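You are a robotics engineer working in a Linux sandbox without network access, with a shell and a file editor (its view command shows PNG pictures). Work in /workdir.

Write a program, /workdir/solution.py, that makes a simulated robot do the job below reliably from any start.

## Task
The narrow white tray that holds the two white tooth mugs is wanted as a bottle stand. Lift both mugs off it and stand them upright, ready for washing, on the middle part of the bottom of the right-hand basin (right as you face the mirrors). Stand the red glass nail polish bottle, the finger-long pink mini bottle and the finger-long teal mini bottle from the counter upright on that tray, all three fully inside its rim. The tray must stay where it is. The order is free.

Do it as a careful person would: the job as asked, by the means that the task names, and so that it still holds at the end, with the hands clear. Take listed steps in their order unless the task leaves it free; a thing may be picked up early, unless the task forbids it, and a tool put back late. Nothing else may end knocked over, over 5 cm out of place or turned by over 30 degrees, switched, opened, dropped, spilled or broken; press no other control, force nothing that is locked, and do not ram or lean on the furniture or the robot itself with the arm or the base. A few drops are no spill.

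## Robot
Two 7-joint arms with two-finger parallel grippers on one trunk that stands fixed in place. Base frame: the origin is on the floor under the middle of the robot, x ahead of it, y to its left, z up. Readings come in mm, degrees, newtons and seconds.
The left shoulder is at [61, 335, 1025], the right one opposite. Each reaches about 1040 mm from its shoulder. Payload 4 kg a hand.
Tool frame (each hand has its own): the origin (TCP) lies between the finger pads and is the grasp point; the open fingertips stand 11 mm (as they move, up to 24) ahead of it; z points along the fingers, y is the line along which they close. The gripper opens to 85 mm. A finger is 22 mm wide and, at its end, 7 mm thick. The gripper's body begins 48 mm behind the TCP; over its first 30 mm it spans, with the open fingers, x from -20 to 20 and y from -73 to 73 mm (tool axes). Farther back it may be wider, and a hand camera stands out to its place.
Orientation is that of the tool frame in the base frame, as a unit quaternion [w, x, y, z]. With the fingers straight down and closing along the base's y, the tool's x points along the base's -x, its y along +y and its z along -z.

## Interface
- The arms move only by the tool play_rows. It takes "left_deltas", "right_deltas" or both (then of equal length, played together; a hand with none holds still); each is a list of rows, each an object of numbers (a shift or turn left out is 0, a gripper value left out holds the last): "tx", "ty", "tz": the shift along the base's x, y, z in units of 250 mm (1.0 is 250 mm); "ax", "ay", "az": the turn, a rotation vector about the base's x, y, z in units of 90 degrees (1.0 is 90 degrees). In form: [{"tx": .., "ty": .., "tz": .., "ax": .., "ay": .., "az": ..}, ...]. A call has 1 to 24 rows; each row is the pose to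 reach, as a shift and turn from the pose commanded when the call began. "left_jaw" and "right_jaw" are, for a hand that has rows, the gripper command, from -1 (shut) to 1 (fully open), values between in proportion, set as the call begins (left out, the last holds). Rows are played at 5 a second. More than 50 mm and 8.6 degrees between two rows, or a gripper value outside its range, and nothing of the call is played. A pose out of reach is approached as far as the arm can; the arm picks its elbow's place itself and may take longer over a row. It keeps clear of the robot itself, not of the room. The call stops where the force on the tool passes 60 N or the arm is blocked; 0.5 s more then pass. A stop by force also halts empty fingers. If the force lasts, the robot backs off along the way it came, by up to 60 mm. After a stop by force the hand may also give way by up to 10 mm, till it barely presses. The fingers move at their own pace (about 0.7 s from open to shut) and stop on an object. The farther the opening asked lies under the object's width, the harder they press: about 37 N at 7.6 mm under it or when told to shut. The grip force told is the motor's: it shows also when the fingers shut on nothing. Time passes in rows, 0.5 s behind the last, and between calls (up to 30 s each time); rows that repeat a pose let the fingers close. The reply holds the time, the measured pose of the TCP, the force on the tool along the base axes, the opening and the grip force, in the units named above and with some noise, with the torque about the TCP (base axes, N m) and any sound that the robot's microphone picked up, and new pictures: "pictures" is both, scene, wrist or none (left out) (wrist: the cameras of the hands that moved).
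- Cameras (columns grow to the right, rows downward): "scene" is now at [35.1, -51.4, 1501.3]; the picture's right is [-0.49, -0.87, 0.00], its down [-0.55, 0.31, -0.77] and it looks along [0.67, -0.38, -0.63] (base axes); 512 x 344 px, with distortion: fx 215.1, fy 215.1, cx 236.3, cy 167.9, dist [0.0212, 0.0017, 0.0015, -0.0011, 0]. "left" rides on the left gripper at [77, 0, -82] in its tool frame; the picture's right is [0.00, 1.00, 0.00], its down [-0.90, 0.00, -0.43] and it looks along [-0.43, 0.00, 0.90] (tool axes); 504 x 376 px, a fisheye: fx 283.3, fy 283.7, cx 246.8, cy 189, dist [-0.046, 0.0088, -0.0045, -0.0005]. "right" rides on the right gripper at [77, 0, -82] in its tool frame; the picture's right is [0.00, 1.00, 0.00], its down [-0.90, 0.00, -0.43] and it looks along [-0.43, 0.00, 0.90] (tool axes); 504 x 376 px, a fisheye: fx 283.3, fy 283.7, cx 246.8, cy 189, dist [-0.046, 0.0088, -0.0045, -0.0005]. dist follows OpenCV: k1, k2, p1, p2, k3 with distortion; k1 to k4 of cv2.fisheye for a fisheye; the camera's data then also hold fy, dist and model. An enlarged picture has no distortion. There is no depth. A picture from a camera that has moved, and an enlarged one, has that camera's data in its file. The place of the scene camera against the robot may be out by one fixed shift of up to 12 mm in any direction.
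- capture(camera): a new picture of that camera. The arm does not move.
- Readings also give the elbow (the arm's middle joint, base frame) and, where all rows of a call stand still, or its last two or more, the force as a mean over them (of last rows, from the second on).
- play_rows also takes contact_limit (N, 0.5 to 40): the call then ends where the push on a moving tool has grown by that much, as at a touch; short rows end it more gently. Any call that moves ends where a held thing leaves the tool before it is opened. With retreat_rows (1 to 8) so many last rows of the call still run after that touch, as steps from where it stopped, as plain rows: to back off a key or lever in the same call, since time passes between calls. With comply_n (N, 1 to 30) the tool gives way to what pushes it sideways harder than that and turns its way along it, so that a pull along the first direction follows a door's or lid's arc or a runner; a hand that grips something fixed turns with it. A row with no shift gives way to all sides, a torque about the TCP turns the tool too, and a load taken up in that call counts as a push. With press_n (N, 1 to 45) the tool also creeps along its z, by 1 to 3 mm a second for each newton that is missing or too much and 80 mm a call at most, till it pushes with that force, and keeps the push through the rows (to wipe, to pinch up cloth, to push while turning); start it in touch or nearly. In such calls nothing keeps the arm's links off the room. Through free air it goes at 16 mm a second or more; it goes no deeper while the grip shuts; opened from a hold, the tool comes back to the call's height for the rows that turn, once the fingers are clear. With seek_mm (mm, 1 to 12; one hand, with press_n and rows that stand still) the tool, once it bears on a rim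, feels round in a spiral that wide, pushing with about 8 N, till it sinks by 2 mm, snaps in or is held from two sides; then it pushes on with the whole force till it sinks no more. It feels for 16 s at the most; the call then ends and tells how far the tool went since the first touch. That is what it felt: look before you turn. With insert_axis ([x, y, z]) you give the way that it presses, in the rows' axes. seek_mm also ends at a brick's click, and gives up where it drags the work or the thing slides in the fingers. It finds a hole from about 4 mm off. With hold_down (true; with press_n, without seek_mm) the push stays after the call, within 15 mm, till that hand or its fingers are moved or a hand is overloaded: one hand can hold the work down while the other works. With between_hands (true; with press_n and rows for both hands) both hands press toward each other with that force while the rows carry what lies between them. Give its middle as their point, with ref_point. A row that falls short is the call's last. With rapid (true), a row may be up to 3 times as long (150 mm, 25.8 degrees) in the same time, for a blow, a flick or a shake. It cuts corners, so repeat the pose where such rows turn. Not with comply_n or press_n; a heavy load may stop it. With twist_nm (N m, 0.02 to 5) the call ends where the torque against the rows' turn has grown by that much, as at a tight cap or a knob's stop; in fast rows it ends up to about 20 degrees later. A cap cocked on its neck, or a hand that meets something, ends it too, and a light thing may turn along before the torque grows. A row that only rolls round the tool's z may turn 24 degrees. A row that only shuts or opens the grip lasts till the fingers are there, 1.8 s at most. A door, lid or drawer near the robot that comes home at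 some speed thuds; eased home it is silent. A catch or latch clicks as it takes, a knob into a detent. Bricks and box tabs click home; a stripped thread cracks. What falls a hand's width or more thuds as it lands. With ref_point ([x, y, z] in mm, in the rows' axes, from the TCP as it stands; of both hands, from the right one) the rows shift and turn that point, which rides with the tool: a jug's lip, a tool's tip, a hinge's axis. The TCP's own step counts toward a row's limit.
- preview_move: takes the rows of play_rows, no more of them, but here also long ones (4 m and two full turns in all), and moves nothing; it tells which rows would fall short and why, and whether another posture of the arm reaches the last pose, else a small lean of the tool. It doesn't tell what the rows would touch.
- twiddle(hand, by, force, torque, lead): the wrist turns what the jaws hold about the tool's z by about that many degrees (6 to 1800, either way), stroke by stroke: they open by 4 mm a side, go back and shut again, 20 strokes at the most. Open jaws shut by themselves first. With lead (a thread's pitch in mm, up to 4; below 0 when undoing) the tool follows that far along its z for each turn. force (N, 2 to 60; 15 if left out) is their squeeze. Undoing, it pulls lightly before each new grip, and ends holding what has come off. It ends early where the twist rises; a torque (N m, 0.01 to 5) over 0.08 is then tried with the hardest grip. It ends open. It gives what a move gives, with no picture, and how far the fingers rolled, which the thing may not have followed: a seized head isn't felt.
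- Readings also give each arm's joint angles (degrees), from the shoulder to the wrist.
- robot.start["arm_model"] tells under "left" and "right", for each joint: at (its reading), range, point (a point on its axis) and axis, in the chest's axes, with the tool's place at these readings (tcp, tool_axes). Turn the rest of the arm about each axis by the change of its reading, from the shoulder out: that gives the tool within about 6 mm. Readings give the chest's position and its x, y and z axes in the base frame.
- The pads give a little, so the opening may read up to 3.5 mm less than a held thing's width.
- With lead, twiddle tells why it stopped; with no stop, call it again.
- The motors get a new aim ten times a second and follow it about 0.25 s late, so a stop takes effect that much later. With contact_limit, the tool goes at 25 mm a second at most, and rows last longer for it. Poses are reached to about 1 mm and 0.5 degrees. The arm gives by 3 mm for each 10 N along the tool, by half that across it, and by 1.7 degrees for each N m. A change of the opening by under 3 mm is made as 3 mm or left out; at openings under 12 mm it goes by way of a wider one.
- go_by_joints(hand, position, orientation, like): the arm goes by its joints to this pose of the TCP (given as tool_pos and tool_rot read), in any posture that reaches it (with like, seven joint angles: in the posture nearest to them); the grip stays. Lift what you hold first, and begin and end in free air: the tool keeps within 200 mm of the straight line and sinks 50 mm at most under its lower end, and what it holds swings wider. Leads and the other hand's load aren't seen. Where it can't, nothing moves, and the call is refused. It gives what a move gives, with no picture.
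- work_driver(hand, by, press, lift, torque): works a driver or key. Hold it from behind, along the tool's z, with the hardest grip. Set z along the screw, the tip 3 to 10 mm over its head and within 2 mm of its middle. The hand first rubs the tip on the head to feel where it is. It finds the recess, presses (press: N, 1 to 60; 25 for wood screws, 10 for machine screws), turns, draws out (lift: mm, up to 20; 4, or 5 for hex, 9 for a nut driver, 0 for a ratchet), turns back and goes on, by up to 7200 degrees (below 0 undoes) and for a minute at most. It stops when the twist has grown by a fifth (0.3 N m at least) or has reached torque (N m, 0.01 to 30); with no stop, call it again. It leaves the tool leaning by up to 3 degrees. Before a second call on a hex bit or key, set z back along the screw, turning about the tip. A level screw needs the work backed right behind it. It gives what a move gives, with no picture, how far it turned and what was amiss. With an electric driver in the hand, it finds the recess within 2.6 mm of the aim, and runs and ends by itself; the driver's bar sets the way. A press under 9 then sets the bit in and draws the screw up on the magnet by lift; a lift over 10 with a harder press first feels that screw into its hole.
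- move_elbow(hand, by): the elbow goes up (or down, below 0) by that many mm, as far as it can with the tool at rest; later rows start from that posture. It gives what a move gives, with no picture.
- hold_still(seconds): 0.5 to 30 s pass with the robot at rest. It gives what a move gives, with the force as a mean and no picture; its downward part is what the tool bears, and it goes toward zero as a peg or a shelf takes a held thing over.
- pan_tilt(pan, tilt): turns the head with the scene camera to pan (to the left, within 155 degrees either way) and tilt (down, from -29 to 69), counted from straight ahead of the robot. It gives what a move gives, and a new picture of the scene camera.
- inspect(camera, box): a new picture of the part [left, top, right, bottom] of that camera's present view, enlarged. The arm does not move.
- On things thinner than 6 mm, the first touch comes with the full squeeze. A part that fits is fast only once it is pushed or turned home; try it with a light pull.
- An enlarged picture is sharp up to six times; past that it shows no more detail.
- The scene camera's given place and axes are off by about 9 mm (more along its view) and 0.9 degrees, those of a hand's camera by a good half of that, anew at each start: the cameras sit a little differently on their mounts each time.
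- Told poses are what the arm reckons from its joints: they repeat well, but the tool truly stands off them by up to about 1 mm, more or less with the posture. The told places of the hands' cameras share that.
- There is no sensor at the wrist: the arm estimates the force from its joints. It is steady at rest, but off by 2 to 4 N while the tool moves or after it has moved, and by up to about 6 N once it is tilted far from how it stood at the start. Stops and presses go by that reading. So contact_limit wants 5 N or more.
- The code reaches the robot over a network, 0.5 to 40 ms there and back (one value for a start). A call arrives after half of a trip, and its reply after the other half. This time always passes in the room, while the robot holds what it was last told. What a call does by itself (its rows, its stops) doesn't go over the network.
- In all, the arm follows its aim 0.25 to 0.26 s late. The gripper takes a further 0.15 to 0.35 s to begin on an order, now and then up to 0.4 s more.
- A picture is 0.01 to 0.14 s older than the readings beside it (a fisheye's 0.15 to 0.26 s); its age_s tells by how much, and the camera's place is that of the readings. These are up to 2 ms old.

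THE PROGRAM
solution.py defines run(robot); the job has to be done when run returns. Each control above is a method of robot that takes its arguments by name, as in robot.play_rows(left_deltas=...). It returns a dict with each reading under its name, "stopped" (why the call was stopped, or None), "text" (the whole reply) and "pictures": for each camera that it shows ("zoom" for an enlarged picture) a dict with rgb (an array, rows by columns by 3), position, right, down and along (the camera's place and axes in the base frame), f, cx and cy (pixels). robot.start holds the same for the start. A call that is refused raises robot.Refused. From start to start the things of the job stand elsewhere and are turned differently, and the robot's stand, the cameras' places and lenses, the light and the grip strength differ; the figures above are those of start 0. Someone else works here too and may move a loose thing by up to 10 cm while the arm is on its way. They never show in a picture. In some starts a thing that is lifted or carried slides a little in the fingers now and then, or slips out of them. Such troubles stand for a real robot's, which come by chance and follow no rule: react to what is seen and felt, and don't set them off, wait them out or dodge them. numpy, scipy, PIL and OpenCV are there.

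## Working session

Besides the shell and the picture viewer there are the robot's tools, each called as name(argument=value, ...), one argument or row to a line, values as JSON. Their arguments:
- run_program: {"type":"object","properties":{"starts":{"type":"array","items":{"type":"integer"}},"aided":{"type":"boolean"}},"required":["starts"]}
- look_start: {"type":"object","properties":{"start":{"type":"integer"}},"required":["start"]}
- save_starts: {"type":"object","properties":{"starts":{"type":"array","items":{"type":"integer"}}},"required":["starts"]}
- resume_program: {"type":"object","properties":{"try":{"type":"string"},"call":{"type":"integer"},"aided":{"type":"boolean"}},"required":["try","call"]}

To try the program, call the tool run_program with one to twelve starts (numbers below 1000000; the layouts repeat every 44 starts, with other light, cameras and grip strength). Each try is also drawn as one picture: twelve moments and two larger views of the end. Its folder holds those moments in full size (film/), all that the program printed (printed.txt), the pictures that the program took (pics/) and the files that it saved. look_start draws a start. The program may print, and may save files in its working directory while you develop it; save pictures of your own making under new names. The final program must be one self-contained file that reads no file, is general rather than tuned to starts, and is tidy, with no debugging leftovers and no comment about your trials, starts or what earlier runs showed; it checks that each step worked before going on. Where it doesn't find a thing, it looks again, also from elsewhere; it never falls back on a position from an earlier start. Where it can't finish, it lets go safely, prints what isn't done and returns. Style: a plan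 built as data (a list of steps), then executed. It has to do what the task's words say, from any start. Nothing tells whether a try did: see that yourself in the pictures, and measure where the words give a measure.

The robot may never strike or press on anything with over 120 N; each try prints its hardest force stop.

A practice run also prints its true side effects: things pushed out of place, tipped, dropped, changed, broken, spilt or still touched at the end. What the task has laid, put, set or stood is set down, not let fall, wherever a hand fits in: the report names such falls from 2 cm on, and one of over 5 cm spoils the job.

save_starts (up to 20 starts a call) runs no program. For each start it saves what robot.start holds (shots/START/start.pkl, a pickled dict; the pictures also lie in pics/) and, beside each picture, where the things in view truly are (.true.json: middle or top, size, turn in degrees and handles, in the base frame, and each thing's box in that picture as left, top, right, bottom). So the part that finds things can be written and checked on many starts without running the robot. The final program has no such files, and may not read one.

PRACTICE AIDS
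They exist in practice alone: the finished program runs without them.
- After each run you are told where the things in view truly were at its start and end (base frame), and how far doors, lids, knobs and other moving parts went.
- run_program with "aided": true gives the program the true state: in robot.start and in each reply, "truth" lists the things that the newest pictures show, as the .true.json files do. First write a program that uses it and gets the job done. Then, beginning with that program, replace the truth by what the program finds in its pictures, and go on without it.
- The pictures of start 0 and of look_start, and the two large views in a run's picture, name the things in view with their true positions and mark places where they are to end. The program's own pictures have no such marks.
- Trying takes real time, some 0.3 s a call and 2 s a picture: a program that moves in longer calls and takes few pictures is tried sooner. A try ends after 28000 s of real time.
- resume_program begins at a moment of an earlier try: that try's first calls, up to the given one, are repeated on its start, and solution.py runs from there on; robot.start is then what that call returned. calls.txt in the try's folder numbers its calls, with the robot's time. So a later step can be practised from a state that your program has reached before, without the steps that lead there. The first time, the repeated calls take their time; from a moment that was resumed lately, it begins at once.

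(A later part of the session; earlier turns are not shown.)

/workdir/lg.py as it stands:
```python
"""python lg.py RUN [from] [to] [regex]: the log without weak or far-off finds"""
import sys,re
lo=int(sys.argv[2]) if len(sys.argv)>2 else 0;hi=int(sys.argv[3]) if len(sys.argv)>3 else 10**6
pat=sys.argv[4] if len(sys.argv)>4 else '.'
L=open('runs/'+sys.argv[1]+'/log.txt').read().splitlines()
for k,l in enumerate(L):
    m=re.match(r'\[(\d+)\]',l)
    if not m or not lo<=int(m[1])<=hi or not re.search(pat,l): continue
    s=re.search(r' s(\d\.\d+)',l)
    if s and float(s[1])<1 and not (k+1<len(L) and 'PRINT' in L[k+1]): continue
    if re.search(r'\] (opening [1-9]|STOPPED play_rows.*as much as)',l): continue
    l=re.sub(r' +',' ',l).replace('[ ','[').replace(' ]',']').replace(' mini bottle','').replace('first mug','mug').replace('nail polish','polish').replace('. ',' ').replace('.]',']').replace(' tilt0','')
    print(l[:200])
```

run_program(
  starts=[39,32,57,61,62,77,50,55,66,81],
  aided=true,
)

```text
start 39: the program ran to its end; ended at 381 s after 217 calls; force stops 0; side effects: none; picture: runs/027_start39/film.png
truly, at the start (base frame, mm): tooth mug middle [807.0, 36.0, 967.0], turned -1.0 degrees; far basin top [612.0, -165.0, 827.0], turned 180.0 degrees; tooth mug middle [805.0, -31.0, 967.0], turned -1.0 degrees; nail polish middle [704.0, -697.0, 848.0], turned 16.0 degrees; mug tray middle [806.0, 1.0, 931.0], turned -1.0 degrees; mini body lotion bottle middle [584.0, -495.0, 859.0], turned 91.0 degrees; mug tray top [806.0, 1.0, 929.0], turned -1.0 degrees; mini shampoo bottle middle [700.0, -543.0, 859.0], turned -168.0 degrees; near basin pop-up plug middle [650.0, 525.0, 843.0], slid to -9.0 (shut -9.0, open 3.0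); near tap lever middle [801.0, 521.0, 1051.0], turned to -0.0 degrees (shut 0.0, open 25.0)
truly, at the end (base frame, mm): tooth mug middle [588.0, -211.0, 864.0], turned -72.0 degrees; far basin top [612.0, -165.0, 827.0], turned 180.0 degrees; tooth mug middle [644.0, -275.0, 864.0], turned -91.0 degrees; nail polish middle [811.0, 41.0, 964.0], turned 87.0 degrees; mug tray middle [806.0, 1.0, 931.0], turned -1.0 degrees; mini body lotion bottle middle [814.0, -47.0, 975.0], turned 22.0 degrees; mug tray top [806.0, 1.0, 929.0], turned -1.0 degrees; mini shampoo bottle middle [791.0, -3.0, 975.0], turned -148.0 degrees
truly, parts that move: near basin pop-up plug slides from -9 (shut) to 3 (open) mm: -9 at the start, -9 to -9 on the way, -9 at the end; near tap lever turns from 0 (shut) to 25 (open) degrees: -0 at the start, -0 to -0 on the way, -0 at the end; far tap lever turns from 0 (shut) to 25 (open) degrees: -0 at the start, -0 to -0 on the way, -0 at the end; far basin pop-up plug slides from -9 (shut) to 3 (open) mm: -9 at the start, -9 to -9 on the way, -9 at the end; mirror door turns from 0 (shut) to 100 (open) degrees: 0 at the start, 0 to 0 on the way, 0 at the end; hair dryer button slides from 0 (shut) to 2 (open) mm: -0 at the start, -0 to -0 on the way, -0 at the end
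[217] Everything is in place.
calls 217 real 415s

start 32: the program ran to its end; ended at 368 s after 211 calls; force stops 0; side effects: none; picture: runs/027_start32/film.png
truly, at the start (base frame, mm): tooth mug middle [632.0, 635.0, 967.0], turned -138.0 degrees; far basin top [549.0, 387.0, 827.0], turned -135.0 degrees; tooth mug middle [587.0, 685.0, 967.0], turned -138.0 degrees; nail polish middle [931.0, 100.0, 848.0], turned -63.0 degrees; mug tray middle [609.0, 661.0, 931.0], turned -138.0 degrees; mini body lotion bottle middle [733.0, 94.0, 859.0], turned -49.0 degrees; mug tray top [609.0, 661.0, 929.0], turned -138.0 degrees; mini shampoo bottle middle [858.0, 14.0, 859.0], turned 144.0 degrees; hand towel middle [531.0, 755.0, 1220.0], its own corners [[523.0, 806.0, 982.0], [587.0, 672.0, 995.0], [497.0, 843.0, 1235.0], [436.0, 711.0, 1240.0]], 8% lying open; cleaning rag middle [298.0, 623.0, 825.0], its own corners [[345.0, 701.0, 816.0], [236.0, 587.0, 816.0], [273.0, 552.0, 816.0], [369.0, 668.0, 816.0]], 53% lying open; far tap lever middle [687.0, 517.0, 1051.0], turned to -0.0 degrees (shut 0.0, open 25.0); far basin pop-up plug middle [576.0, 414.0, 843.0], slid to -9.0 (shut -9.0, open 3.0)
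truly, at the end (base frame, mm): tooth mug middle [649.0, 329.0, 864.0], turned 180.0 degrees; far basin top [549.0, 387.0, 827.0], turned -135.0 degrees; tooth mug middle [566.0, 332.0, 864.0], turned 76.0 degrees; nail polish middle [588.0, 701.0, 964.0], turned 15.0 degrees; mug tray middle [609.0, 661.0, 931.0], turned -138.0 degrees; mini body lotion bottle middle [648.0, 634.0, 975.0], turned -48.0 degrees; mug tray top [609.0, 661.0, 929.0], turned -138.0 degrees; mini shampoo bottle middle [603.0, 657.0, 975.0], turned -139.0 degrees; big flush button middle [283.0, -632.0, 1044.0], slid to -0.0 (shut 0.0, open 5.0); near tap lever middle [198.0, 1006.0, 1051.0], turned to -0.0 degrees (shut 0.0, open 25.0); near basin pop-up plug middle [88.0, 902.0, 843.0], slid to -9.0 (shut -9.0, open 3.0); small flush button middle [169.0, -632.0, 1044.0], slid to -0.0 (shut 0.0, open 5.0); toilet roll middle [448.0, -575.0, 794.0], turned 0.0 degrees; cleaning rag middle [298.0, 623.0, 825.0], its own corners [[345.0, 701.0, 816.0], [236.0, 587.0, 816.0], [273.0, 552.0, 816.0], [369.0, 668.0, 816.0]], 53% lying open
truly, parts that move: far tap lever turns from 0 (shut) to 25 (open) degrees: -0 at the start, -0 to -0 on the way, -0 at the end; far basin pop-up plug slides from -9 (shut) to 3 (open) mm: -9 at the start, -9 to -9 on the way, -9 at the end; near tap lever turns from 0 (shut) to 25 (open) degrees: -0 at the start, -0 to -0 on the way, -0 at the end; near basin pop-up plug slides from -9 (shut) to 3 (open) mm: -9 at the start, -9 to -9 on the way, -9 at the end; hand soap pump slides from 0 (shut) to 13 (open) mm: -0 at the start, -0 to -0 on the way, -0 at the end; hair dryer button slides from 0 (shut) to 2 (open) mm: -0 at the start, -0 to -0 on the way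, -0 at the end; big flush button slides from 0 (shut) to 5 (open) mm: -0 at the start, -0 to -0 on the way, -0 at the end; small flush button slides from 0 (shut) to 5 (open) mm: -0 at the start, -0 to -0 on the way, -0 at the end
[211] Everything is in place.
calls 211 real 429s

start 57: the program ran to its end; ended at 477 s after 256 calls; force stops 0; side effects: none; picture: runs/027_start57/film.png
truly, at the start (base frame, mm): tooth mug middle [660.0, -537.0, 967.0], turned 135.0 degrees; far basin top [351.0, -514.0, 827.0], turned 135.0 degrees; tooth mug middle [707.0, -489.0, 967.0], turned 135.0 degrees; nail polish middle [185.0, -879.0, 848.0], turned 18.0 degrees; mug tray middle [684.0, -512.0, 931.0], turned 135.0 degrees; mini body lotion bottle middle [91.0, -835.0, 859.0], turned 16.0 degrees; mug tray top [684.0, -512.0, 929.0], turned 135.0 degrees; mini shampoo bottle middle [40.0, -865.0, 859.0], turned 20.0 degrees; far tap lever middle [482.0, -652.0, 1051.0], turned to -0.0 degrees (shut 0.0, open 25.0); far basin pop-up plug middle [378.0, -541.0, 843.0], slid to -9.0 (shut -9.0, open 3.0); hand towel middle [720.0, -496.0, 1220.0], its own corners [[770.0, -488.0, 982.0], [629.0, -553.0, 996.0], [807.0, -462.0, 1235.0], [674.0, -402.0, 1240.0]], 8% lying open; squeegee middle [376.0, -830.0, 1016.0], turned 143.0 degrees; mirror door middle [428.0, -687.0, 1552.0], turned to 0.0 degrees (shut 0.0, open 100.0)
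truly, at the end (base frame, mm): tooth mug middle [295.0, -609.0, 864.0], turned 145.0 degrees; far basin top [351.0, -514.0, 827.0], turned 135.0 degrees; tooth mug middle [295.0, -527.0, 864.0], turned 53.0 degrees; nail polish middle [656.0, -540.0, 964.0], turned 48.0 degrees; mug tray middle [685.0, -512.0, 931.0], turned 135.0 degrees; mini body lotion bottle middle [712.0, -475.0, 975.0], turned 124.0 degrees; mug tray top [685.0, -512.0, 929.0], turned 135.0 degrees; mini shampoo bottle middle [679.0, -507.0, 975.0], turned 122.0 degrees; squeegee middle [376.0, -830.0, 1016.0], turned 143.0 degrees; hair dryer button middle [-112.0, -997.0, 868.0], slid to -0.0 (shut 0.0, open 2.0)
truly, parts that move: far tap lever turns from 0 (shut) to 25 (open) degrees: -0 at the start, -0 to -0 on the way, -0 at the end; far basin pop-up plug slides from -9 (shut) to 3 (open) mm: -9 at the start, -9 to -9 on the way, -9 at the end; mirror door turns from 0 (shut) to 100 (open) degrees: 0 at the start, 0 to 0 on the way, 0 at the end; hair dryer button slides from 0 (shut) to 2 (open) mm: -0 at the start, -0 to -0 on the way, -0 at the end; near tap lever turns from 0 (shut) to 25 (open) degrees: -0 at the start, -0 to -0 on the way, -0 at the end; near basin pop-up plug slides from -9 (shut) to 3 (open) mm: -9 at the start, -9 to -9 on the way, -9 at the end
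[187] the teal mini bottle has slipped out of the fingers
[256] Everything is in place.
calls 256 real 506s

start 61: the program ran to its end; ended at 384 s after 207 calls; force stops 0; side effects: none; picture: runs/027_start61/film.png
truly, at the start (base frame, mm): tooth mug middle [759.0, -431.0, 967.0], turned -47.0 degrees; far basin top [457.0, -479.0, 827.0], turned 135.0 degrees; tooth mug middle [710.0, -477.0, 967.0], turned -47.0 degrees; nail polish middle [303.0, -767.0, 848.0], turned -99.0 degrees; mug tray middle [733.0, -455.0, 931.0], turned -47.0 degrees; mini body lotion bottle middle [149.0, -697.0, 859.0], turned 58.0 degrees; mug tray top [733.0, -455.0, 929.0], turned -47.0 degrees; mini shampoo bottle middle [154.0, -888.0, 859.0], turned -152.0 degrees; far tap lever middle [588.0, -616.0, 1051.0], turned to -0.0 degrees (shut 0.0, open 25.0); far basin pop-up plug middle [484.0, -506.0, 843.0], slid to -9.0 (shut -9.0, open 3.0); squeegee middle [482.0, -795.0, 1016.0], turned 143.0 degrees
truly, at the end (base frame, mm): tooth mug middle [406.0, -494.0, 864.0], turned -136.0 degrees; far basin top [457.0, -479.0, 827.0], turned 135.0 degrees; tooth mug middle [402.0, -579.0, 864.0], turned -128.0 degrees; nail polish middle [739.0, -459.0, 964.0], turned -133.0 degrees; mug tray middle [733.0, -455.0, 931.0], turned -47.0 degrees; mini body lotion bottle middle [762.0, -416.0, 975.0], turned -156.0 degrees; mug tray top [733.0, -455.0, 929.0], turned -47.0 degrees; mini shampoo bottle middle [694.0, -478.0, 975.0], turned -116.0 degrees; hair dryer button middle [-5.0, -961.0, 868.0], slid to -0.0 (shut 0.0, open 2.0); hair dryer middle [-46.0, -1003.0, 850.0], turned 125.0 degrees
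truly, parts that move: far tap lever turns from 0 (shut) to 25 (open) degrees: -0 at the start, -0 to -0 on the way, -0 at the end; far basin pop-up plug slides from -9 (shut) to 3 (open) mm: -9 at the start, -9 to -9 on the way, -9 at the end; mirror door turns from 0 (shut) to 100 (open) degrees: 0 at the start, 0 to 0 on the way, 0 at the end; hair dryer button slides from 0 (shut) to 2 (open) mm: -0 at the start, -0 to -0 on the way, -0 at the end; near tap lever turns from 0 (shut) to 25 (open) degrees: -0 at the start, -0 to -0 on the way, -0 at the end; near basin pop-up plug slides from -9 (shut) to 3 (open) mm: -9 at the start, -9 to -9 on the way, -9 at the end
[207] Everything is in place.
calls 207 real 387s

start 62: the program ran to its end; ended at 420 s after 239 calls; force stops 0; side effects: none; picture: runs/027_start62/film.png
truly, at the start (base frame, mm): tooth mug middle [469.0, 713.0, 967.0], turned 89.0 degrees; far basin top [479.0, 458.0, 827.0], turned -135.0 degrees; tooth mug middle [536.0, 712.0, 967.0], turned 89.0 degrees; nail polish middle [897.0, 197.0, 848.0], turned 134.0 degrees; mug tray middle [504.0, 712.0, 931.0], turned 89.0 degrees; mini body lotion bottle middle [824.0, 84.0, 859.0], turned -2.0 degrees; mug tray top [504.0, 712.0, 929.0], turned 89.0 degrees; mini shampoo bottle middle [774.0, 314.0, 859.0], turned 165.0 degrees; far tap lever middle [616.0, 588.0, 1051.0], turned to -0.0 degrees (shut 0.0, open 25.0); far basin pop-up plug middle [505.0, 484.0, 843.0], slid to -9.0 (shut -9.0, open 3.0); hand towel middle [460.0, 826.0, 1220.0], its own corners [[452.0, 876.0, 982.0], [515.0, 740.0, 996.0], [426.0, 913.0, 1235.0], [367.0, 780.0, 1239.0]], 8% lying open; cleaning rag middle [227.0, 694.0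, 825.0], its own corners [[275.0, 772.0, 816.0], [165.0, 657.0, 816.0], [202.0, 623.0, 816.0], [299.0, 739.0, 816.0]], 53% lying open; squeegee middle [795.0, 482.0, 1016.0], turned -127.0 degrees
truly, at the end (base frame, mm): tooth mug middle [579.0, 408.0, 864.0], turned 39.0 degrees; far basin top [479.0, 458.0, 827.0], turned -135.0 degrees; tooth mug middle [495.0, 411.0, 864.0], turned -11.0 degrees; nail polish middle [463.0, 707.0, 964.0], turned 115.0 degrees; mug tray middle [504.0, 712.0, 931.0], turned 89.0 degrees; mini body lotion bottle middle [551.0, 721.0, 975.0], turned 78.0 degrees; mug tray top [504.0, 712.0, 929.0], turned 89.0 degrees; mini shampoo bottle middle [503.0, 713.0, 975.0], turned 127.0 degrees; big flush button middle [212.0, -561.0, 1044.0], slid to -0.0 (shut 0.0, open 5.0); toilet roll middle [377.0, -504.0, 794.0], turned 0.0 degrees; cleaning rag middle [227.0, 694.0, 825.0], its own corners [[275.0, 772.0, 816.0], [165.0, 657.0, 816.0], [202.0, 623.0, 816.0], [299.0, 739.0, 816.0]], 53% lying open; small flush button middle [99.0, -561.0, 1044.0], slid to -0.0 (shut 0.0, open 5.0); near basin pop-up plug middle [17.0, 972.0, 843.0], slid to -9.0 (shut -9.0, open 3.0)
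truly, parts that move: far tap lever turns from 0 (shut) to 25 (open) degrees: -0 at the start, -0 to -0 on the way, -0 at the end; far basin pop-up plug slides from -9 (shut) to 3 (open) mm: -9 at the start, -9 to -9 on the way, -9 at the end; big flush button slides from 0 (shut) to 5 (open) mm: -0 at the start, -0 to -0 on the way, -0 at the end; small flush button slides from 0 (shut) to 5 (open) mm: -0 at the start, -0 to -0 on the way, -0 at the end; hair dryer button slides from 0 (shut) to 2 (open) mm: -0 at the start, -0 to -0 on the way, -0 at the end; mirror door turns from 0 (shut) to 100 (open) degrees: 0 at the start, 0 to 0 on the way, 0 at the end; near basin pop-up plug slides from -9 (shut) to 3 (open) mm: -9 at the start, -9 to -9 on the way, -9 at the end
[239] Everything is in place.
calls 239 real 471s

start 77: the program ran to its end; ended at 496 s after 267 calls; force stops 0; side effects: none; picture: runs/027_start77/film.png
truly, at the start (base frame, mm): tooth mug middle [484.0, 644.0, 967.0], turned -142.0 degrees; far basin top [479.0, 387.0, 827.0], turned -135.0 degrees; tooth mug middle [443.0, 697.0, 967.0], turned -142.0 degrees; nail polish middle [866.0, 19.0, 848.0], turned -15.0 degrees; mug tray middle [462.0, 672.0, 931.0], turned -142.0 degrees; mini body lotion bottle middle [728.0, 194.0, 859.0], turned 165.0 degrees; mug tray top [462.0, 672.0, 929.0], turned -142.0 degrees; mini shampoo bottle middle [856.0, 87.0, 859.0], turned -126.0 degrees; far tap lever middle [616.0, 517.0, 1051.0], turned to -0.0 degrees (shut 0.0, open 25.0); hand towel middle [461.0, 755.0, 1220.0], its own corners [[452.0, 806.0, 982.0], [523.0, 665.0, 998.0], [426.0, 843.0, 1235.0], [367.0, 709.0, 1239.0]], 9% lying open; far basin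 pop-up plug middle [506.0, 414.0, 843.0], slid to -9.0 (shut -9.0, open 3.0); cleaning rag middle [227.0, 623.0, 825.0], its own corners [[275.0, 701.0, 816.0], [165.0, 587.0, 816.0], [202.0, 552.0, 816.0], [299.0, 668.0, 816.0]], 53% lying open
truly, at the end (base frame, mm): tooth mug middle [580.0, 332.0, 864.0], turned 132.0 degrees; far basin top [479.0, 387.0, 827.0], turned -135.0 degrees; tooth mug middle [494.0, 342.0, 864.0], turned 148.0 degrees; nail polish middle [468.0, 680.0, 964.0], turned 29.0 degrees; mug tray middle [462.0, 672.0, 931.0], turned -142.0 degrees; mini body lotion bottle middle [424.0, 702.0, 975.0], turned -141.0 degrees; mug tray top [462.0, 672.0, 929.0], turned -142.0 degrees; mini shampoo bottle middle [481.0, 630.0, 975.0], turned -12.0 degrees; near tap lever middle [127.0, 1006.0, 1051.0], turned to -0.0 degrees (shut 0.0, open 25.0); big flush button middle [212.0, -632.0, 1044.0], slid to -0.0 (shut 0.0, open 5.0); near basin pop-up plug middle [18.0, 902.0, 843.0], slid to -9.0 (shut -9.0, open 3.0); cleaning rag middle [227.0, 623.0, 825.0], its own corners [[275.0, 701.0, 816.0], [165.0, 587.0, 816.0], [202.0, 552.0, 816.0], [299.0, 668.0, 816.0]], 53% lying open; toilet roll middle [377.0, -575.0, 794.0], turned 0.0 degrees; hand towel middle [460.0, 756.0, 1220.0], its own corners [[451.0, 807.0, 983.0], [514.0, 670.0, 995.0], [425.0, 843.0, 1235.0], [369.0, 709.0, 1239.0]], 9% lying open; hand soap pump middle [20.0, 1136.0, 1081.0], slid to -0.0 (shut 0.0, open 13.0)
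truly, parts that move: far tap lever turns from 0 (shut) to 25 (open) degrees: -0 at the start, -0 to -0 on the way, -0 at the end; far basin pop-up plug slides from -9 (shut) to 3 (open) mm: -9 at the start, -9 to -9 on the way, -9 at the end; near basin pop-up plug slides from -9 (shut) to 3 (open) mm: -9 at the start, -9 to -9 on the way, -9 at the end; near tap lever turns from 0 (shut) to 25 (open) degrees: -0 at the start, -0 to -0 on the way, -0 at the end; hand soap pump slides from 0 (shut) to 13 (open) mm: -0 at the start, -0 to -0 on the way, -0 at the end; hair dryer button slides from 0 (shut) to 2 (open) mm: -0 at the start, -0 to -0 on the way, -0 at the end; big flush button slides from 0 (shut) to 5 (open) mm: -0 at the start, -0 to -0 on the way, -0 at the end; small flush button slides from 0 (shut) to 5 (open) mm: -0 at the start, -0 to -0 on the way, -0 at the end
[130] the pink mini bottle isn't where it was expected
[267] Everything is in place.
calls 267 real 499s

start 50: the program ran to its end; ended at 882 s after 306 calls; force stops 0; side effects: none; picture: runs/027_start50/film.png
truly, at the start (base frame, mm): tooth mug middle [780.0, -34.0, 967.0], turned 108.0 degrees; far basin top [612.0, -115.0, 827.0], turned 180.0 degrees; tooth mug middle [843.0, -13.0, 967.0], turned 108.0 degrees; mug tray middle [813.0, -23.0, 931.0], turned 108.0 degrees; mini body lotion bottle middle [635.0, -517.0, 859.0], turned 149.0 degrees; mug tray top [813.0, -23.0, 929.0], turned 108.0 degrees; mini shampoo bottle middle [577.0, -511.0, 859.0], turned 3.0 degrees; near basin pop-up plug middle [650.0, 575.0, 843.0], slid to -9.0 (shut -9.0, open 3.0); near tap lever middle [801.0, 571.0, 1051.0], turned to -0.0 degrees (shut 0.0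, open 25.0); hand soap dispenser middle [822.0, 747.0, 992.0], turned -30.0 degrees; cleaning rag middle [602.0, 230.0, 825.0], its own corners [[690.0, 251.0, 816.0], [532.0, 248.0, 816.0], [534.0, 197.0, 816.0], [684.0, 211.0, 816.0]], 53% lying open; soap tray middle [822.0, 772.0, 931.0], turned 180.0 degrees
truly, at the end (base frame, mm): tooth mug middle [611.0, -33.0, 864.0], turned 21.0 degrees; far basin top [612.0, -115.0, 827.0], turned 180.0 degrees; tooth mug middle [644.0, -225.0, 864.0], turned 59.0 degrees; nail polish middle [732.0, -577.0, 848.0], turned 84.0 degrees; mug tray middle [813.0, -23.0, 931.0], turned 108.0 degrees; mini body lotion bottle middle [635.0, -517.0, 859.0], turned 149.0 degrees; mug tray top [813.0, -23.0, 929.0], turned 108.0 degrees; mini shampoo bottle middle [577.0, -511.0, 859.0], turned 3.0 degrees
truly, parts that move: near basin pop-up plug slides from -9 (shut) to 3 (open) mm: -9 at the start, -9 to -9 on the way, -9 at the end; near tap lever turns from 0 (shut) to 25 (open) degrees: -0 at the start, -0 to -0 on the way, -0 at the end; far tap lever turns from 0 (shut) to 25 (open) degrees: -0 at the start, -0 to -0 on the way, -0 at the end; far basin pop-up plug slides from -9 (shut) to 3 (open) mm: -9 at the start, -9 to -9 on the way, -9 at the end; mirror door turns from 0 (shut) to 100 (open) degrees: 0 at the start, 0 to 0 on the way, 0 at the end; hair dryer button slides from 0 (shut) to 2 (open) mm: -0 at the start, -0 to -0 on the way, -0 at the end; hand soap pump slides from 0 (shut) to 13 (open) mm: -0 at the start, -0 to -0 on the way, -0 at the end
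[64] the first mug keeps sliding in the fingers
[90] the first mug keeps sliding in the fingers
[164] no hand can bring the pink mini bottle to its place
[178] no hand can bring the pink mini bottle to its place
[192] no hand can bring the pink mini bottle to its place
[206] no hand can bring the pink mini bottle to its place
[220] no hand can bring the pink mini bottle to its place
[234] no hand can bring the pink mini bottle to its place
[248] no hand can bring the pink mini bottle to its place
[262] no hand can bring the pink mini bottle to its place
[276] no hand can bring the pink mini bottle to its place
[290] no hand can bring the pink mini bottle to its place
[304] no hand can bring the pink mini bottle to its place
[306] Not in place: nail polish, pink mini bottle, teal mini bottle
calls 306 real 1405s

start 55: the program ran to its end; ended at 465 s after 262 calls; force stops 0; side effects: none; picture: runs/027_start55/film.png
truly, at the start (base frame, mm): tooth mug middle [777.0, 171.0, 967.0], turned 80.0 degrees; far basin top [612.0, 35.0, 827.0], turned -180.0 degrees; tooth mug middle [844.0, 160.0, 967.0], turned 80.0 degrees; nail polish middle [687.0, -280.0, 848.0], turned 6.0 degrees; mug tray middle [812.0, 165.0, 931.0], turned 80.0 degrees; mini body lotion bottle middle [675.0, -406.0, 859.0], turned -126.0 degrees; mini shampoo bottle middle [613.0, -411.0, 859.0], turned -122.0 degrees; far basin pop-up plug middle [650.0, 35.0, 843.0], slid to -9.0 (shut -9.0, open 3.0); squeegee middle [853.0, -171.0, 1016.0], turned -172.0 degrees; far tap lever middle [801.0, 30.0, 1051.0], turned to -0.0 degrees (shut 0.0, open 25.0)
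truly, at the end (base frame, mm): tooth mug middle [648.0, -74.0, 864.0], turned 50.0 degrees; far basin top [612.0, 35.0, 827.0], turned -180.0 degrees; tooth mug middle [590.0, -12.0, 864.0], turned -15.0 degrees; nail polish middle [770.0, 180.0, 964.0], turned -23.0 degrees; mug tray middle [812.0, 165.0, 931.0], turned 80.0 degrees; mini body lotion bottle middle [855.0, 147.0, 975.0], turned -56.0 degrees; mug tray top [812.0, 165.0, 929.0], turned 80.0 degrees; mini shampoo bottle middle [812.0, 165.0, 975.0], turned -92.0 degrees; hair dryer button middle [626.0, -634.0, 868.0], slid to -0.0 (shut 0.0, open 2.0)
truly, parts that move: far basin pop-up plug slides from -9 (shut) to 3 (open) mm: -9 at the start, -9 to -9 on the way, -9 at the end; far tap lever turns from 0 (shut) to 25 (open) degrees: -0 at the start, -0 to -0 on the way, -0 at the end; hair dryer button slides from 0 (shut) to 2 (open) mm: -0 at the start, -0 to -0 on the way, -0 at the end; mirror door turns from 0 (shut) to 100 (open) degrees: 0 at the start, 0 to 0 on the way, 0 at the end; bathroom cleaner trigger turns from 0 (shut) to 20 (open) degrees: -0 at the start, -0 to -0 on the way, -0 at the end
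[262] Everything is in place.
calls 262 real 448s

start 66: the program ran to its end; ended at 384 s after 219 calls; force stops 0; side effects: none; picture: runs/027_start66/film.png
truly, at the start (base frame, mm): tooth mug middle [828.0, 21.0, 967.0], turned -151.0 degrees; far basin top [612.0, -165.0, 827.0], turned -180.0 degrees; tooth mug middle [795.0, 80.0, 967.0], turned -151.0 degrees; nail polish middle [690.0, -550.0, 848.0], turned -81.0 degrees; mug tray middle [811.0, 52.0, 931.0], turned -151.0 degrees; mini body lotion bottle middle [534.0, -532.0, 859.0], turned -132.0 degrees; mug tray top [811.0, 52.0, 929.0], turned -151.0 degrees; mini shampoo bottle middle [652.0, -679.0, 859.0], turned -108.0 degrees; far basin pop-up plug middle [650.0, -165.0, 843.0], slid to -9.0 (shut -9.0, open 3.0); near basin pop-up plug middle [650.0, 525.0, 843.0], slid to -9.0 (shut -9.0, open 3.0)
truly, at the end (base frame, mm): tooth mug middle [591.0, -208.0, 864.0], turned 119.0 degrees; far basin top [612.0, -165.0, 827.0], turned -180.0 degrees; tooth mug middle [646.0, -271.0, 864.0], turned -161.0 degrees; nail polish middle [840.0, 18.0, 964.0], turned -71.0 degrees; mug tray middle [811.0, 52.0, 931.0], turned -151.0 degrees; mini body lotion bottle middle [809.0, 49.0, 975.0], turned -162.0 degrees; mug tray top [811.0, 52.0, 929.0], turned -151.0 degrees; mini shampoo bottle middle [777.0, 87.0, 975.0], turned 1.0 degrees
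truly, parts that move: far basin pop-up plug slides from -9 (shut) to 3 (open) mm: -9 at the start, -9 to -9 on the way, -9 at the end; near basin pop-up plug slides from -9 (shut) to 3 (open) mm: -9 at the start, -9 to -9 on the way, -9 at the end; far tap lever turns from 0 (shut) to 25 (open) degrees: -0 at the start, -0 to -0 on the way, -0 at the end; mirror door turns from 0 (shut) to 100 (open) degrees: 0 at the start, 0 to 0 on the way, 0 at the end; hair dryer button slides from 0 (shut) to 2 (open) mm: -0 at the start, -0 to -0 on the way, -0 at the end; near tap lever turns from 0 (shut) to 25 (open) degrees: -0 at the start, -0 to -0 on the way, -0 at the end
[219] Everything is in place.
calls 219 real 441s

start 81: the program ran to its end; ended at 357 s after 208 calls; force stops 0; side effects: none; picture: runs/027_start81/film.png
truly, at the start (base frame, mm): tooth mug middle [845.0, -192.0, 967.0], turned -178.0 degrees; far basin top [612.0, -265.0, 827.0], turned 180.0 degrees; tooth mug middle [843.0, -125.0, 967.0], turned -178.0 degrees; nail polish middle [564.0, -744.0, 848.0], turned 64.0 degrees; mug tray middle [844.0, -157.0, 931.0], turned -178.0 degrees; mini body lotion bottle middle [629.0, -583.0, 859.0], turned 98.0 degrees; mug tray top [844.0, -157.0, 929.0], turned -178.0 degrees; mini shampoo bottle middle [628.0, -689.0, 859.0], turned 25.0 degrees; cleaning rag middle [602.0, 80.0, 825.0], its own corners [[690.0, 101.0, 816.0], [532.0, 98.0, 816.0], [534.0, 47.0, 816.0], [684.0, 61.0, 816.0]], 53% lying open; hand towel middle [860.0, 8.0, 1220.0], its own corners [[890.0, 49.0, 982.0], [840.0, -103.0, 998.0], [897.0, 94.0, 1235.0], [761.0, 41.0, 1239.0]], 8% lying open
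truly, at the end (base frame, mm): tooth mug middle [647.0, -371.0, 864.0], turned 139.0 degrees; far basin top [612.0, -265.0, 827.0], turned 180.0 degrees; tooth mug middle [589.0, -310.0, 864.0], turned 64.0 degrees; nail polish middle [851.0, -200.0, 964.0], turned 65.0 degrees; mug tray middle [844.0, -157.0, 931.0], turned -178.0 degrees; mini body lotion bottle middle [851.0, -111.0, 975.0], turned 58.0 degrees; mug tray top [844.0, -157.0, 929.0], turned -178.0 degrees; mini shampoo bottle middle [834.0, -157.0, 975.0], turned 115.0 degrees
truly, parts that move: far tap lever turns from 0 (shut) to 25 (open) degrees: -0 at the start, -0 to -0 on the way, -0 at the end; far basin pop-up plug slides from -9 (shut) to 3 (open) mm: -9 at the start, -9 to -9 on the way, -9 at the end; mirror door turns from 0 (shut) to 100 (open) degrees: 0 at the start, 0 to 0 on the way, 0 at the end; hair dryer button slides from 0 (shut) to 2 (open) mm: -0 at the start, -0 to -0 on the way, -0 at the end
[208] Everything is in place.
calls 208 real 407s
```

```bash
cd /workdir && export OMP_NUM_THREADS=1 OPENBLAS_NUM_THREADS=1 && python summ.py 027; python lg.py 027_start50 0 185 | cut -c1-220
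```

```text
027_start32 margins [6, 10, 14] mugs [[30, -112], [-27, -51]] [] slides [('149', ' 5.5 -0.3  3.9'), ('154', '6.2 0.5 5.2')]
027_start39 margins [13, 9, 6] mugs [[-24, -46], [32, -110]] [] slides []
027_start50 margins [-525, -479, -493] mugs [[-1, 82], [32, -110]] [] slides [('62', '4.7 0.6 2.1'), ('66', '5.  0.5 2.3'), ('69', ' 4.7 -0.3  2.5')]
027_start55 margins [10, 11, 21] mugs [[36, -109], [-22, -47]] [] slides []
027_start57 margins [13, 12, 13] mugs [[28, -107], [-30, -49]] ['193:ampoo bottle moved 7'] slides [('147', '-4.7 -0.3  3.3'), ('156', '-1.9  0.7  6.3'), ('161', '-1.3 -0.2  6.6')]
027_start61 margins [10, 9, 11] mugs [[-25, -47], [32, -110]] [] slides []
027_start62 margins [12, 10, 20] mugs [[35, -106], [-22, -45]] [] slides []
027_start66 margins [9, 18, 8] mugs [[-21, -43], [34, -106]] [] slides []
027_start77 margins [8, 9, 10] mugs [[33, -110], [-21, -42]] [] slides []
027_start81 margins [10, 11, 11] mugs [[35, -106], [-23, -45]] [] slides []
[0] vanity [611.5 -116.6 0] 0.87 0.61
[4] camera [-0.7 -1.5 9.3]
[5] camera [-5.8 0.6 2]
[6] refit [3 -1.4 0] -0.58 1.03
[6] room [614.5 -118 0] 0.29 TRUE at [-2.5 3 827] yaw 180.0
[11] stand mug [166.9 82.9 929] e0.75 c0.83 s2.07 ERR [0.9 -0.2 -0.5]
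[11] stand mug [231.2 103.9 929] e0.65 c0.83 s1.81 ERR [2.2 0.1 -0.5]
[11] stand mug [231 103.9 929] e0.78 c0.19 s1.14 ERR [2 0 -0.5]
[11] stand mug [230.5 103.7 929] e0.74 c0.19 s1.14 ERR [1.5 -0.1 -0.5]
[14] stand mug [230.3 101.7 929] e0.67 c0.70 s1.85 ERR [1.2 -2.2 -0.5]
[14] tray [198.3 93.5 929] 18.09 0.60 ERR [-0.7 -0.5 0] yaw 0.4
[14] tray [198.8 93.9 929] 17.73 0.58 ERR [-0.2 -0.1 0] yaw 0.0
[21] stand polish [114 -460.6 813] e0.64 c0.77 s1.65 ERR [-1.2 -1 0]
[21] stand pink [17.9 -400.2 813] e0.60 c0.74 s1.56 ERR [-0.6 -1.1 0]
[21] stand teal [-39.9 -394.5 813] e0.62 c0.68 s1.54 ERR [-0.4 -1.7 0]
[21] SURVEY 35s {'first ': [167.0, 83.0, 929.0, 0], 'second': [230.0, 102.0, 929.0, 0], 'nail p': [114.0, -461.0, 813.0, 0], 'pink m': [18.0, -400.0, 813.0, 0], 'teal m': [-40.0, -395.0, 813.0, 0]}
[21] PLAN 49s [('first ', 30.0, -108.0), ('second', -26.0, -45.0), ('pink m', -10.0, 65.0), ('pink m', 46.0, -10.0), ('nail p', -43.0, 7.0), ('teal m', 0.0, 0.0)]
[22] route left 9.4s None
[22] route left 8.1s None
[24] TAKE mug left sur4 t27o h-35 c4.5 at[147.6 65.7 1001.8] empty[-24, 17, 58, -114, 17, 78] loaded[0, 0, 22, -86, 60, 90]
[26] stand mug [228.8 102.3 929] e0.68 c0.68 s1.89 ERR [-0.2 -1.5 -0.5]
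[28] stand mug [165.1 82.3 929] e0.67 c0.93 s1.85 ERR [-0.8 -0.9 -0.5]
[31] stand mug [164.4 82.5 929] e0.62 c0.60 s1.71 ERR [-1.5 -0.6 -0.5]
[33] opening 0.00 -> 8.70 F [0.5 0.7 -0.9] [145.6 65.2 1002.2]
[35] imprint 365 TRUE shift [1.7 1 -0.9] tilt 1
[39] held mug n365 shift [0 0 0] swivel 0.0 q0 0.76 w8.7 TRUE shift [1.2 0.9 -0.4] tilt 1 (est 0.2)
[43] held mug n365 shift [0 0 0] swivel 0.0 q0 0.39 w7.6 TRUE shift [3.2 -0.1 1.2] tilt 5 (est 0.1)
[47] held mug n365 shift [3.3 0 2.3] swivel 6.8 q0 0.39 w7.6 TRUE shift [3 0.5 1.2] tilt 5 (est 6.4)
[52] held mug n365 shift [-3.6 0 -3.9] swivel -8.8 q0 0.44 w7.6 TRUE shift [3.6 0.4 0.5] tilt 2 (est 15.3)
[55] held mug n365 shift [0 0 0] swivel 0.0 q0 0.35 w7.6 TRUE shift [3.1 0.9 1] tilt 13 (est 8.5)
[58] held mug n365 shift [0 0 0] swivel 0.0 q0 0.36 w7.6 TRUE shift [3.8 0 1.2] tilt 5 (est 0.3)
[62] held mug n365 shift [5.5 0 3.8] swivel 11.1 q0 0.37 w7.3 TRUE shift [4.7 0.6 2.1] tilt 7 (est 10.7)
[64] PRINT the mug keeps sliding in the fingers
[66] held mug n365 shift [0 0 0] swivel 0.0 q0 0.35 w7.3 TRUE shift [5 0.5 2.3] tilt 8 (est 0.4)
[69] held mug n365 shift [0 0 0] swivel 0.0 q0 0.45 w7.3 TRUE shift [4.7 -0.3 2.5] tilt 8 (est 0.2)
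[73] held mug n365 shift [4 0 2.7] swivel 8.2 q0 0.35 w6.4 TRUE shift [5.8 0.2 3.5] tilt 12 (est 7.9)
[78] held mug n365 shift [-9.1 0 -0.2] swivel -10.2 q0 0.32 w6.4 TRUE shift [6.3 -0.3 3.4] tilt 4 (est 18.7)
[81] held mug n365 shift [-8.9 0 -0.1] swivel -9.9 q0 0.25 w6.4 TRUE shift [6.7 -0 4] tilt 22 (est 0.3)
[85] held mug n365 shift [4.1 0 2.4] swivel 8.2 q0 0.33 w6.4 TRUE shift [6.6 -0.1 3.6] tilt 22 (est 17.9)
[90] held mug n365 shift [-8.9 0 -0.5] swivel -10.2 q0 0.32 w6.4 TRUE shift [7.1 0 4] tilt 4 (est 18.1)
[90] PRINT the mug keeps sliding in the fingers
[92] held mug n365 shift [-8.9 0 -0.4] swivel -10.1 q0 0.31 w6.4 TRUE shift [7.1 0.1 4.1] tilt 4 (est 18.0)
[95] held mug n365 shift [-8.3 0 -2.3] swivel -9.7 q0 0.24 w5.9 TRUE shift [8.2 -0.3 4.5] tilt 25 (est 0.3)
[99] held mug n365 shift [-5.5 0 -7.3] swivel -10.4 q0 0.22 w5.9 TRUE shift [7.9 -0.6 4.9] tilt 24 (est 0.8)
[99] LEAVE mug [15 115 827] left sur4 t37o h-117 c2.7 at[-6.1 130 904.1] empty[8, 17, 62, 8, 17, 142] loaded[0, 0, 60, 0, 0, 130]
[102] glide stopped in row 9 (left ha [0 0.3 13.3] F [3.3 4.6 0.5] [1 61 -35 52 -7 76 102]
[107] stand mug [-4 84.8 827] e0.62 c0.60 s1.72 ERR [-0.9 -0.2 0.5]
[107] stand mug [-4 84.7 827] e0.62 c0.60 s1.72 ERR [-1 -0.3 0.5]
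[115] stand mug [-5.3 86.2 827] e0.67 c0.93 s1.86 ERR [-2.2 1.2 0.5]
[115] stand mug [226.2 104.7 929] e0.71 c0.93 s1.97 ERR [-2.8 0.9 -0.5]
[115] stand mug [226.3 104.8 929] e0.72 c0.93 s1.99 ERR [-2.8 1 -0.5]
[123] stand polish [114 -460.6 813] e0.66 c0.81 s1.71 ERR [-1.2 -1 0]
[123] stand polish [114.1 -460.5 813] e0.65 c0.81 s1.69 ERR [-1.1 -0.9 0]
[123] stand pink [17.7 -400.2 813] e0.61 c0.74 s1.58 ERR [-0.8 -1.1 0]
[123] stand teal [-39.8 -394.2 813] e0.63 c0.70 s1.58 ERR [-0.4 -1.4 0]
[123] SURVEY 16s {'first ': [-5.0, 86.0, 827.0, 0], 'second': [229.0, 104.0, 929.0, 0], 'nail p': [114.0, -461.0, 813.0, 0], 'pink m': [18.0, -400.0, 813.0, 0], 'teal m': [-40.0, -394.0, 813.0, 0]}
[123] PLAN 8s [('second', 30.0, -108.0), ('pink m', 50.0, -520.0), ('pink m', 46.0, -10.0), ('nail p', -43.0, 7.0), ('teal m', 0.0, 0.0)]
[126] TAKE second mug left sur0 t38o h-10 c4.4 at[228.9 104 981] empty[-39, 7, 51, -129, 7, 71] loaded[0, 0, 22, -113, 20, 71]
[129] stand mug [229.5 102.6 929] e0.66 c0.93 s1.85 ERR [0.4 -1.3 -0.5]
[132] stand mug [229.4 103 929] e0.49 c0.60 s1.36 ERR [0.4 -0.8 -0.5]
[134] opening 0.00 -> 58.00 F [-0.3 -2 -2.8] [228.9 103 981.1]
[136] imprint 329 TRUE shift [0.1 0.3 -0.5] tilt 0
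[138] glide it was held back by 3 mm [0.7 -1.6 -3.3] F [-3 0.7 -2.5] [18 65 -53 30 -112 -64 144]
[141] held second mug n329 shift [1.3 0 1.2] swivel -0.8 q0 0.35 w56.8 TRUE shift [1.1 -0.2 1.5] tilt 1 (est 0.8)
[145] held second mug n329 shift [-1.5 0 2.5] swivel -0.2 q0 0.35 w56.8 TRUE shift [0.9 0.1 0.5] tilt 1 (est 0.6)
[149] held second mug n329 shift [3.1 0 0.8] swivel -0.3 q0 0.30 w56.0 TRUE shift [2.6 -0.9 0.8] tilt 2 (est 0.2)
[149] LEAVE second mug [30 -108 827] left sur0 t39o h-50 c0.7 at[28.5 -106.2 879.2] empty[-26, 31, 51, -52, 62, 101] loaded[0, 0, 22, -50, 60, 119]
[152] glide stopped in row 12 (left h [-0.7 -0.5 6.2] F [3.3 -0.8 1.2] [21 63 -50 65 -113 -35 148]
[157] stand mug [28.1 -108.1 827] e0.65 c0.80 s1.80 ERR [-0.8 -1 0.5]
[162] tray [200.9 94.4 929] 17.67 0.76 ERR [1.9 0.4 0] yaw -0.0
[164] route right 3.4s None
[164] route right 2.8s None
[164] route right 3.4s None
[164] route right 3.5s None
[164] route right 2.7s None
[164] route right 2.6s None
[164] route right 2.6s None
[164] route right 2.9s None
[164] route right 3.6s None
[164] route right 4.1s None
[164] route right 3.1s None
[164] route right 2.6s None
[164] route right 2.6s None
[164] route right 2.8s None
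[164] route right 3.1s None
[164] route right 3.3s None
[164] route right 3.0s None
[164] route right 4.1s None
[164] route right 2.6s None
[164] route right 2.5s None
[164] PRINT no hand can bring the pink to its place
[168] stand mug [-1.2 84.2 827] e0.74 c0.93 s2.05 ERR [1.8 -0.8 0.5]
[168] stand mug [31 -107.6 827] e0.70 c0.93 s1.94 ERR [2 -0.4 0.5]
[174] stand polish [112.1 -461.5 813] e0.65 c0.82 s1.71 ERR [-3.1 -1.9 0]
[174] stand polish [112.1 -461.5 813] e0.63 c0.84 s1.70 ERR [-3.1 -1.9 0]
[174] stand pink [16.3 -401 813] e0.62 c0.79 s1.63 ERR [-2.2 -1.9 0]
[174] stand teal [-40.9 -394.7 813] e0.62 c0.70 s1.57 ERR [-1.5 -1.9 0]
[174] SURVEY 33s {'first ': [-2.0, 85.0, 827.0, 0], 'second': [30.0, -108.0, 827.0, 0], 'nail p': [113.0, -461.0, 813.0, 0], 'pink m': [17.0, -401.0, 813.0, 0], 'teal m': [-41.0, -395.0, 813.0, 0]}
[174] PLAN 8s [('pink m', 50.0, -520.0), ('pink m', 46.0, -10.0), ('nail p', -43.0, 7.0), ('teal m', 0.0, 0.0)]
[178] tray [201.2 94.1 929] 17.95 0.76 ERR [2.2 0.1 0] yaw 0.2
[178] route right 3.2s None
[178] route right 3.5s None
[178] route right 3.3s None
[178] route right 3.8s None
[178] route right 3.3s None
[178] route right 3.4s None
[178] route right 4.0s None
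[178] route right 3.3s None
[178] route right 3.4s None
[178] route right 3.5s None
[178] route right 3.4s None
[178] route right 3.7s None
[178] route right 3.5s None
[178] route right 3.0s None
[178] route right 3.0s None
[178] route right 3.7s None
[178] route right 4.1s None
[178] route right 3.1s None
[178] route right 3.1s None
[178] route right 3.1s None
[178] PRINT no hand can bring the pink to its place
[182] stand mug [-3.4 83.4 827] e0.72 c0.93 s2.01 ERR [-0.3 -1.6 0.5]
[182] stand mug [28.6 -108.3 827] e0.74 c0.93 s2.06 ERR [-0.4 -1.2 0.5]
```

```bash
cd /workdir && python lg.py 027_start77 112 150 | cut -c1-220; echo; python lg.py 027_start57 172 215 | cut -c1-220
```

```text
[112] held polish n359 shift [0 0 0] swivel 0.0 q0 0.41 w14.4 TRUE shift [-2.7 0.9 2.8] tilt 1 (est 0.2)
[112] LEAVE polish [185 217.7 929] left sur0 t54u h24 c2.8 at[184.8 217.6 993.6] empty[-48, -21, 38, -96, -43, 76] loaded[0, 0, 60, -66, -30, 113]
[115] glide stopped in row 12 (left h [0.6 -0.1 6.5] F [-1 2 0.9] [-69 43 -75 121 105 80 58]
[120] stand polish [185.9 218.3 929] e0.73 c0.88 s1.89 ERR [-3.3 -2 0]
[120] in sight 1.00 score 1.89 blended ERR [-3.9 -2.3 0]
[124] stand polish [189.5 219.5 929] e0.71 c0.91 s1.88 ERR [0.4 -0.8 0]
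[124] tray [182.4 217.1 929] 83.91 0.63 ERR [3.2 -1.5 0] yaw -0.7
[124] route left 2.8s None
[126] TAKE pink left sur0 t0u h-90 c21.2 at[41.9 -311.8 868] empty[0, 0, 65, -90, 0, 85] loaded[0, 0, 22, -122, -26, 72]
[128] in sight 0.00 score 0.05 blended ERR [-5.8 -3.7 0]
[130] stand pink [42.8 -311.9 813] e0.33 c0.12 s0.40 ERR [-1.4 -0.4 0]
[130] PRINT the pink isn't where it was expected
[138] stand mug [33.1 -110.1 827] e0.78 c0.93 s2.18 ERR [1.7 -0.6 0.5]
[138] stand mug [-22 -43.5 827] e0.80 c0.93 s2.22 ERR [2.3 -0.3 0.5]
[138] stand polish [190.4 218.6 929] e0.72 c0.91 s1.89 ERR [1.3 -1.7 0]
[144] stand pink [42.7 -311.2 813] e0.71 c0.72 s1.73 ERR [-1.4 0.3 0]
[144] stand teal [62.1 -476.4 813] e0.70 c0.86 s1.82 ERR [-1.5 0.8 0]
[144] stand teal [62 -476.2 813] e0.71 c0.86 s1.83 ERR [-1.6 0.9 0]
[148] stand polish [190.1 219.8 929] e0.67 c0.90 s1.81 ERR [1 -0.5 0]
[148] tray [182.6 217.2 929] 83.99 0.62 ERR [3.4 -1.4 0] yaw -0.6
[148] SURVEY 29s {'first ': [32.0, -110.0, 827.0, 0], 'second': [-23.0, -44.0, 827.0, 0], 'nail p': [184.0, 221.0, 929.0, 0], 'pink m': [42.0, -311.0, 813.0, 0], 'teal m': [62.0, -476.0, 813.0, 0]}
[148] PLAN 5s [('pink m', -10.0, 65.0), ('pink m', 46.0, 10.0), ('teal m', -46.0, 10.0)]

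[173] stand pink [236.5 279.3 929] e0.59 c0.96 s1.73 ERR [2.2 -0.4 0]
[173] in sight 0.55 score 1.73 blended ERR [2.8 -0.4 0]
[173] stand polish [242.2 193.7 929] e0.32 c0.75 s1.12 ERR [2.4 -0.4 0]
[173] in sight 0.42 score 1.12 blended ERR [0.3 -0.4 0]
[173] tray [242.3 232.5 929] -92.44 0.52 ERR [1.4 -1.8 0] yaw -1.9
[173] route right 0.3s [[-20.0, -300.0, 1050.0], [-20.0, 0.0, 1050.0], [118.0, 249.0, 1096.0]]
[175] TAKE teal right sur9 t44u h-70 c5.9 at[19.3 -452.7 908.4] empty[-8, 21, 61, -15, 42, 122] loaded[0, 0, 60, 0, 0, 130]
[178] stand teal [28.4 -468.1 813] e0.64 c0.95 s1.80 ERR [0.5 1.3 0]
[181] stand teal [28.3 -469.4 813] e0.62 c0.96 s1.77 ERR [0.4 -0 0]
[183] opening 0.00 -> 23.30 F [-0.3 0.8 0.6] [22.3 -453 908.4]
[185] imprint 378 TRUE shift [0 -0.4 -0] tilt 0
[186] STOPPED play_rows stopped in row 3 (right hand): the held thing left the tool; the commanded pose is now the measured one
[187] PRINT the teal has slipped out of the fingers
[197] stand mug [-30.2 -48.2 827] e0.80 c0.93 s2.23 ERR [-3.3 1.3 0.5]
[197] stand mug [26.7 -105.6 827] e0.70 c0.85 s1.96 ERR [-3.9 2.4 0.5]
[197] stand polish [230.4 193.7 929] e0.61 c0.87 s1.68 ERR [-9.5 -0.4 0]
[197] stand polish [230.8 193.9 929] e0.61 c0.88 s1.69 ERR [-9.1 -0.2 0]
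[197] stand pink [228.3 280.2 929] e0.53 c0.87 s1.55 ERR [-6 0.6 0]
[197] stand pink [228.3 280.3 929] e0.53 c0.87 s1.55 ERR [-6 0.6 0]
[203] stand teal [24.3 -461.5 813] e0.70 c0.80 s1.78 ERR [-3.6 0.8 0]
[203] stand teal [24.2 -461.6 813] e0.70 c0.79 s1.76 ERR [-3.8 0.7 0]
[207] stand polish [242.4 193.1 929] e0.32 c0.75 s1.12 ERR [2.6 -0.9 0]
[207] in sight 0.33 score 1.12 blended ERR [1.2 -0.4 0]
[207] stand pink [236.5 279 929] e0.60 c0.95 s1.74 ERR [2.2 -0.7 0]
[207] tray [243.3 233.4 929] -92.54 0.51 ERR [2.4 -0.9 0] yaw -2.0
[207] SURVEY 24s {'first ': [-29.0, -48.0, 827.0, 0], 'second': [29.0, -106.0, 827.0, 0], 'nail p': [241.0, 194.0, 929.0, 0], 'pink m': [237.0, 280.0, 929.0, 0], 'teal m': [24.0, -462.0, 813.0, 0]}
[207] PLAN 2s [('teal m', 0.0, -10.0)]
[210] stand polish [242.6 193.2 929] e0.30 c0.74 s1.08 ERR [2.8 -0.9 0]
[210] in sight 0.30 score 1.08 blended ERR [2.4 -0.8 0]
[210] stand pink [236.7 279.1 929] e0.61 c0.95 s1.75 ERR [2.4 -0.6 0]
[210] in sight 0.55 score 1.75 blended ERR [2.4 -0.5 0]
[210] tray [244.2 232.8 929] -90.90 0.51 ERR [3.3 -1.5 0] yaw -0.4
[212] TAKE teal right sur9 t44u h-60 c6.0 at[16 -447.1 908.4] empty[-11, 19, 61, -22, 38, 122] loaded[0, 0, 60, 0, 0, 130]
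[215] stand teal [28.3 -461.6 813] e0.64 c0.95 s1.80 ERR [0.3 0.7 0]
```

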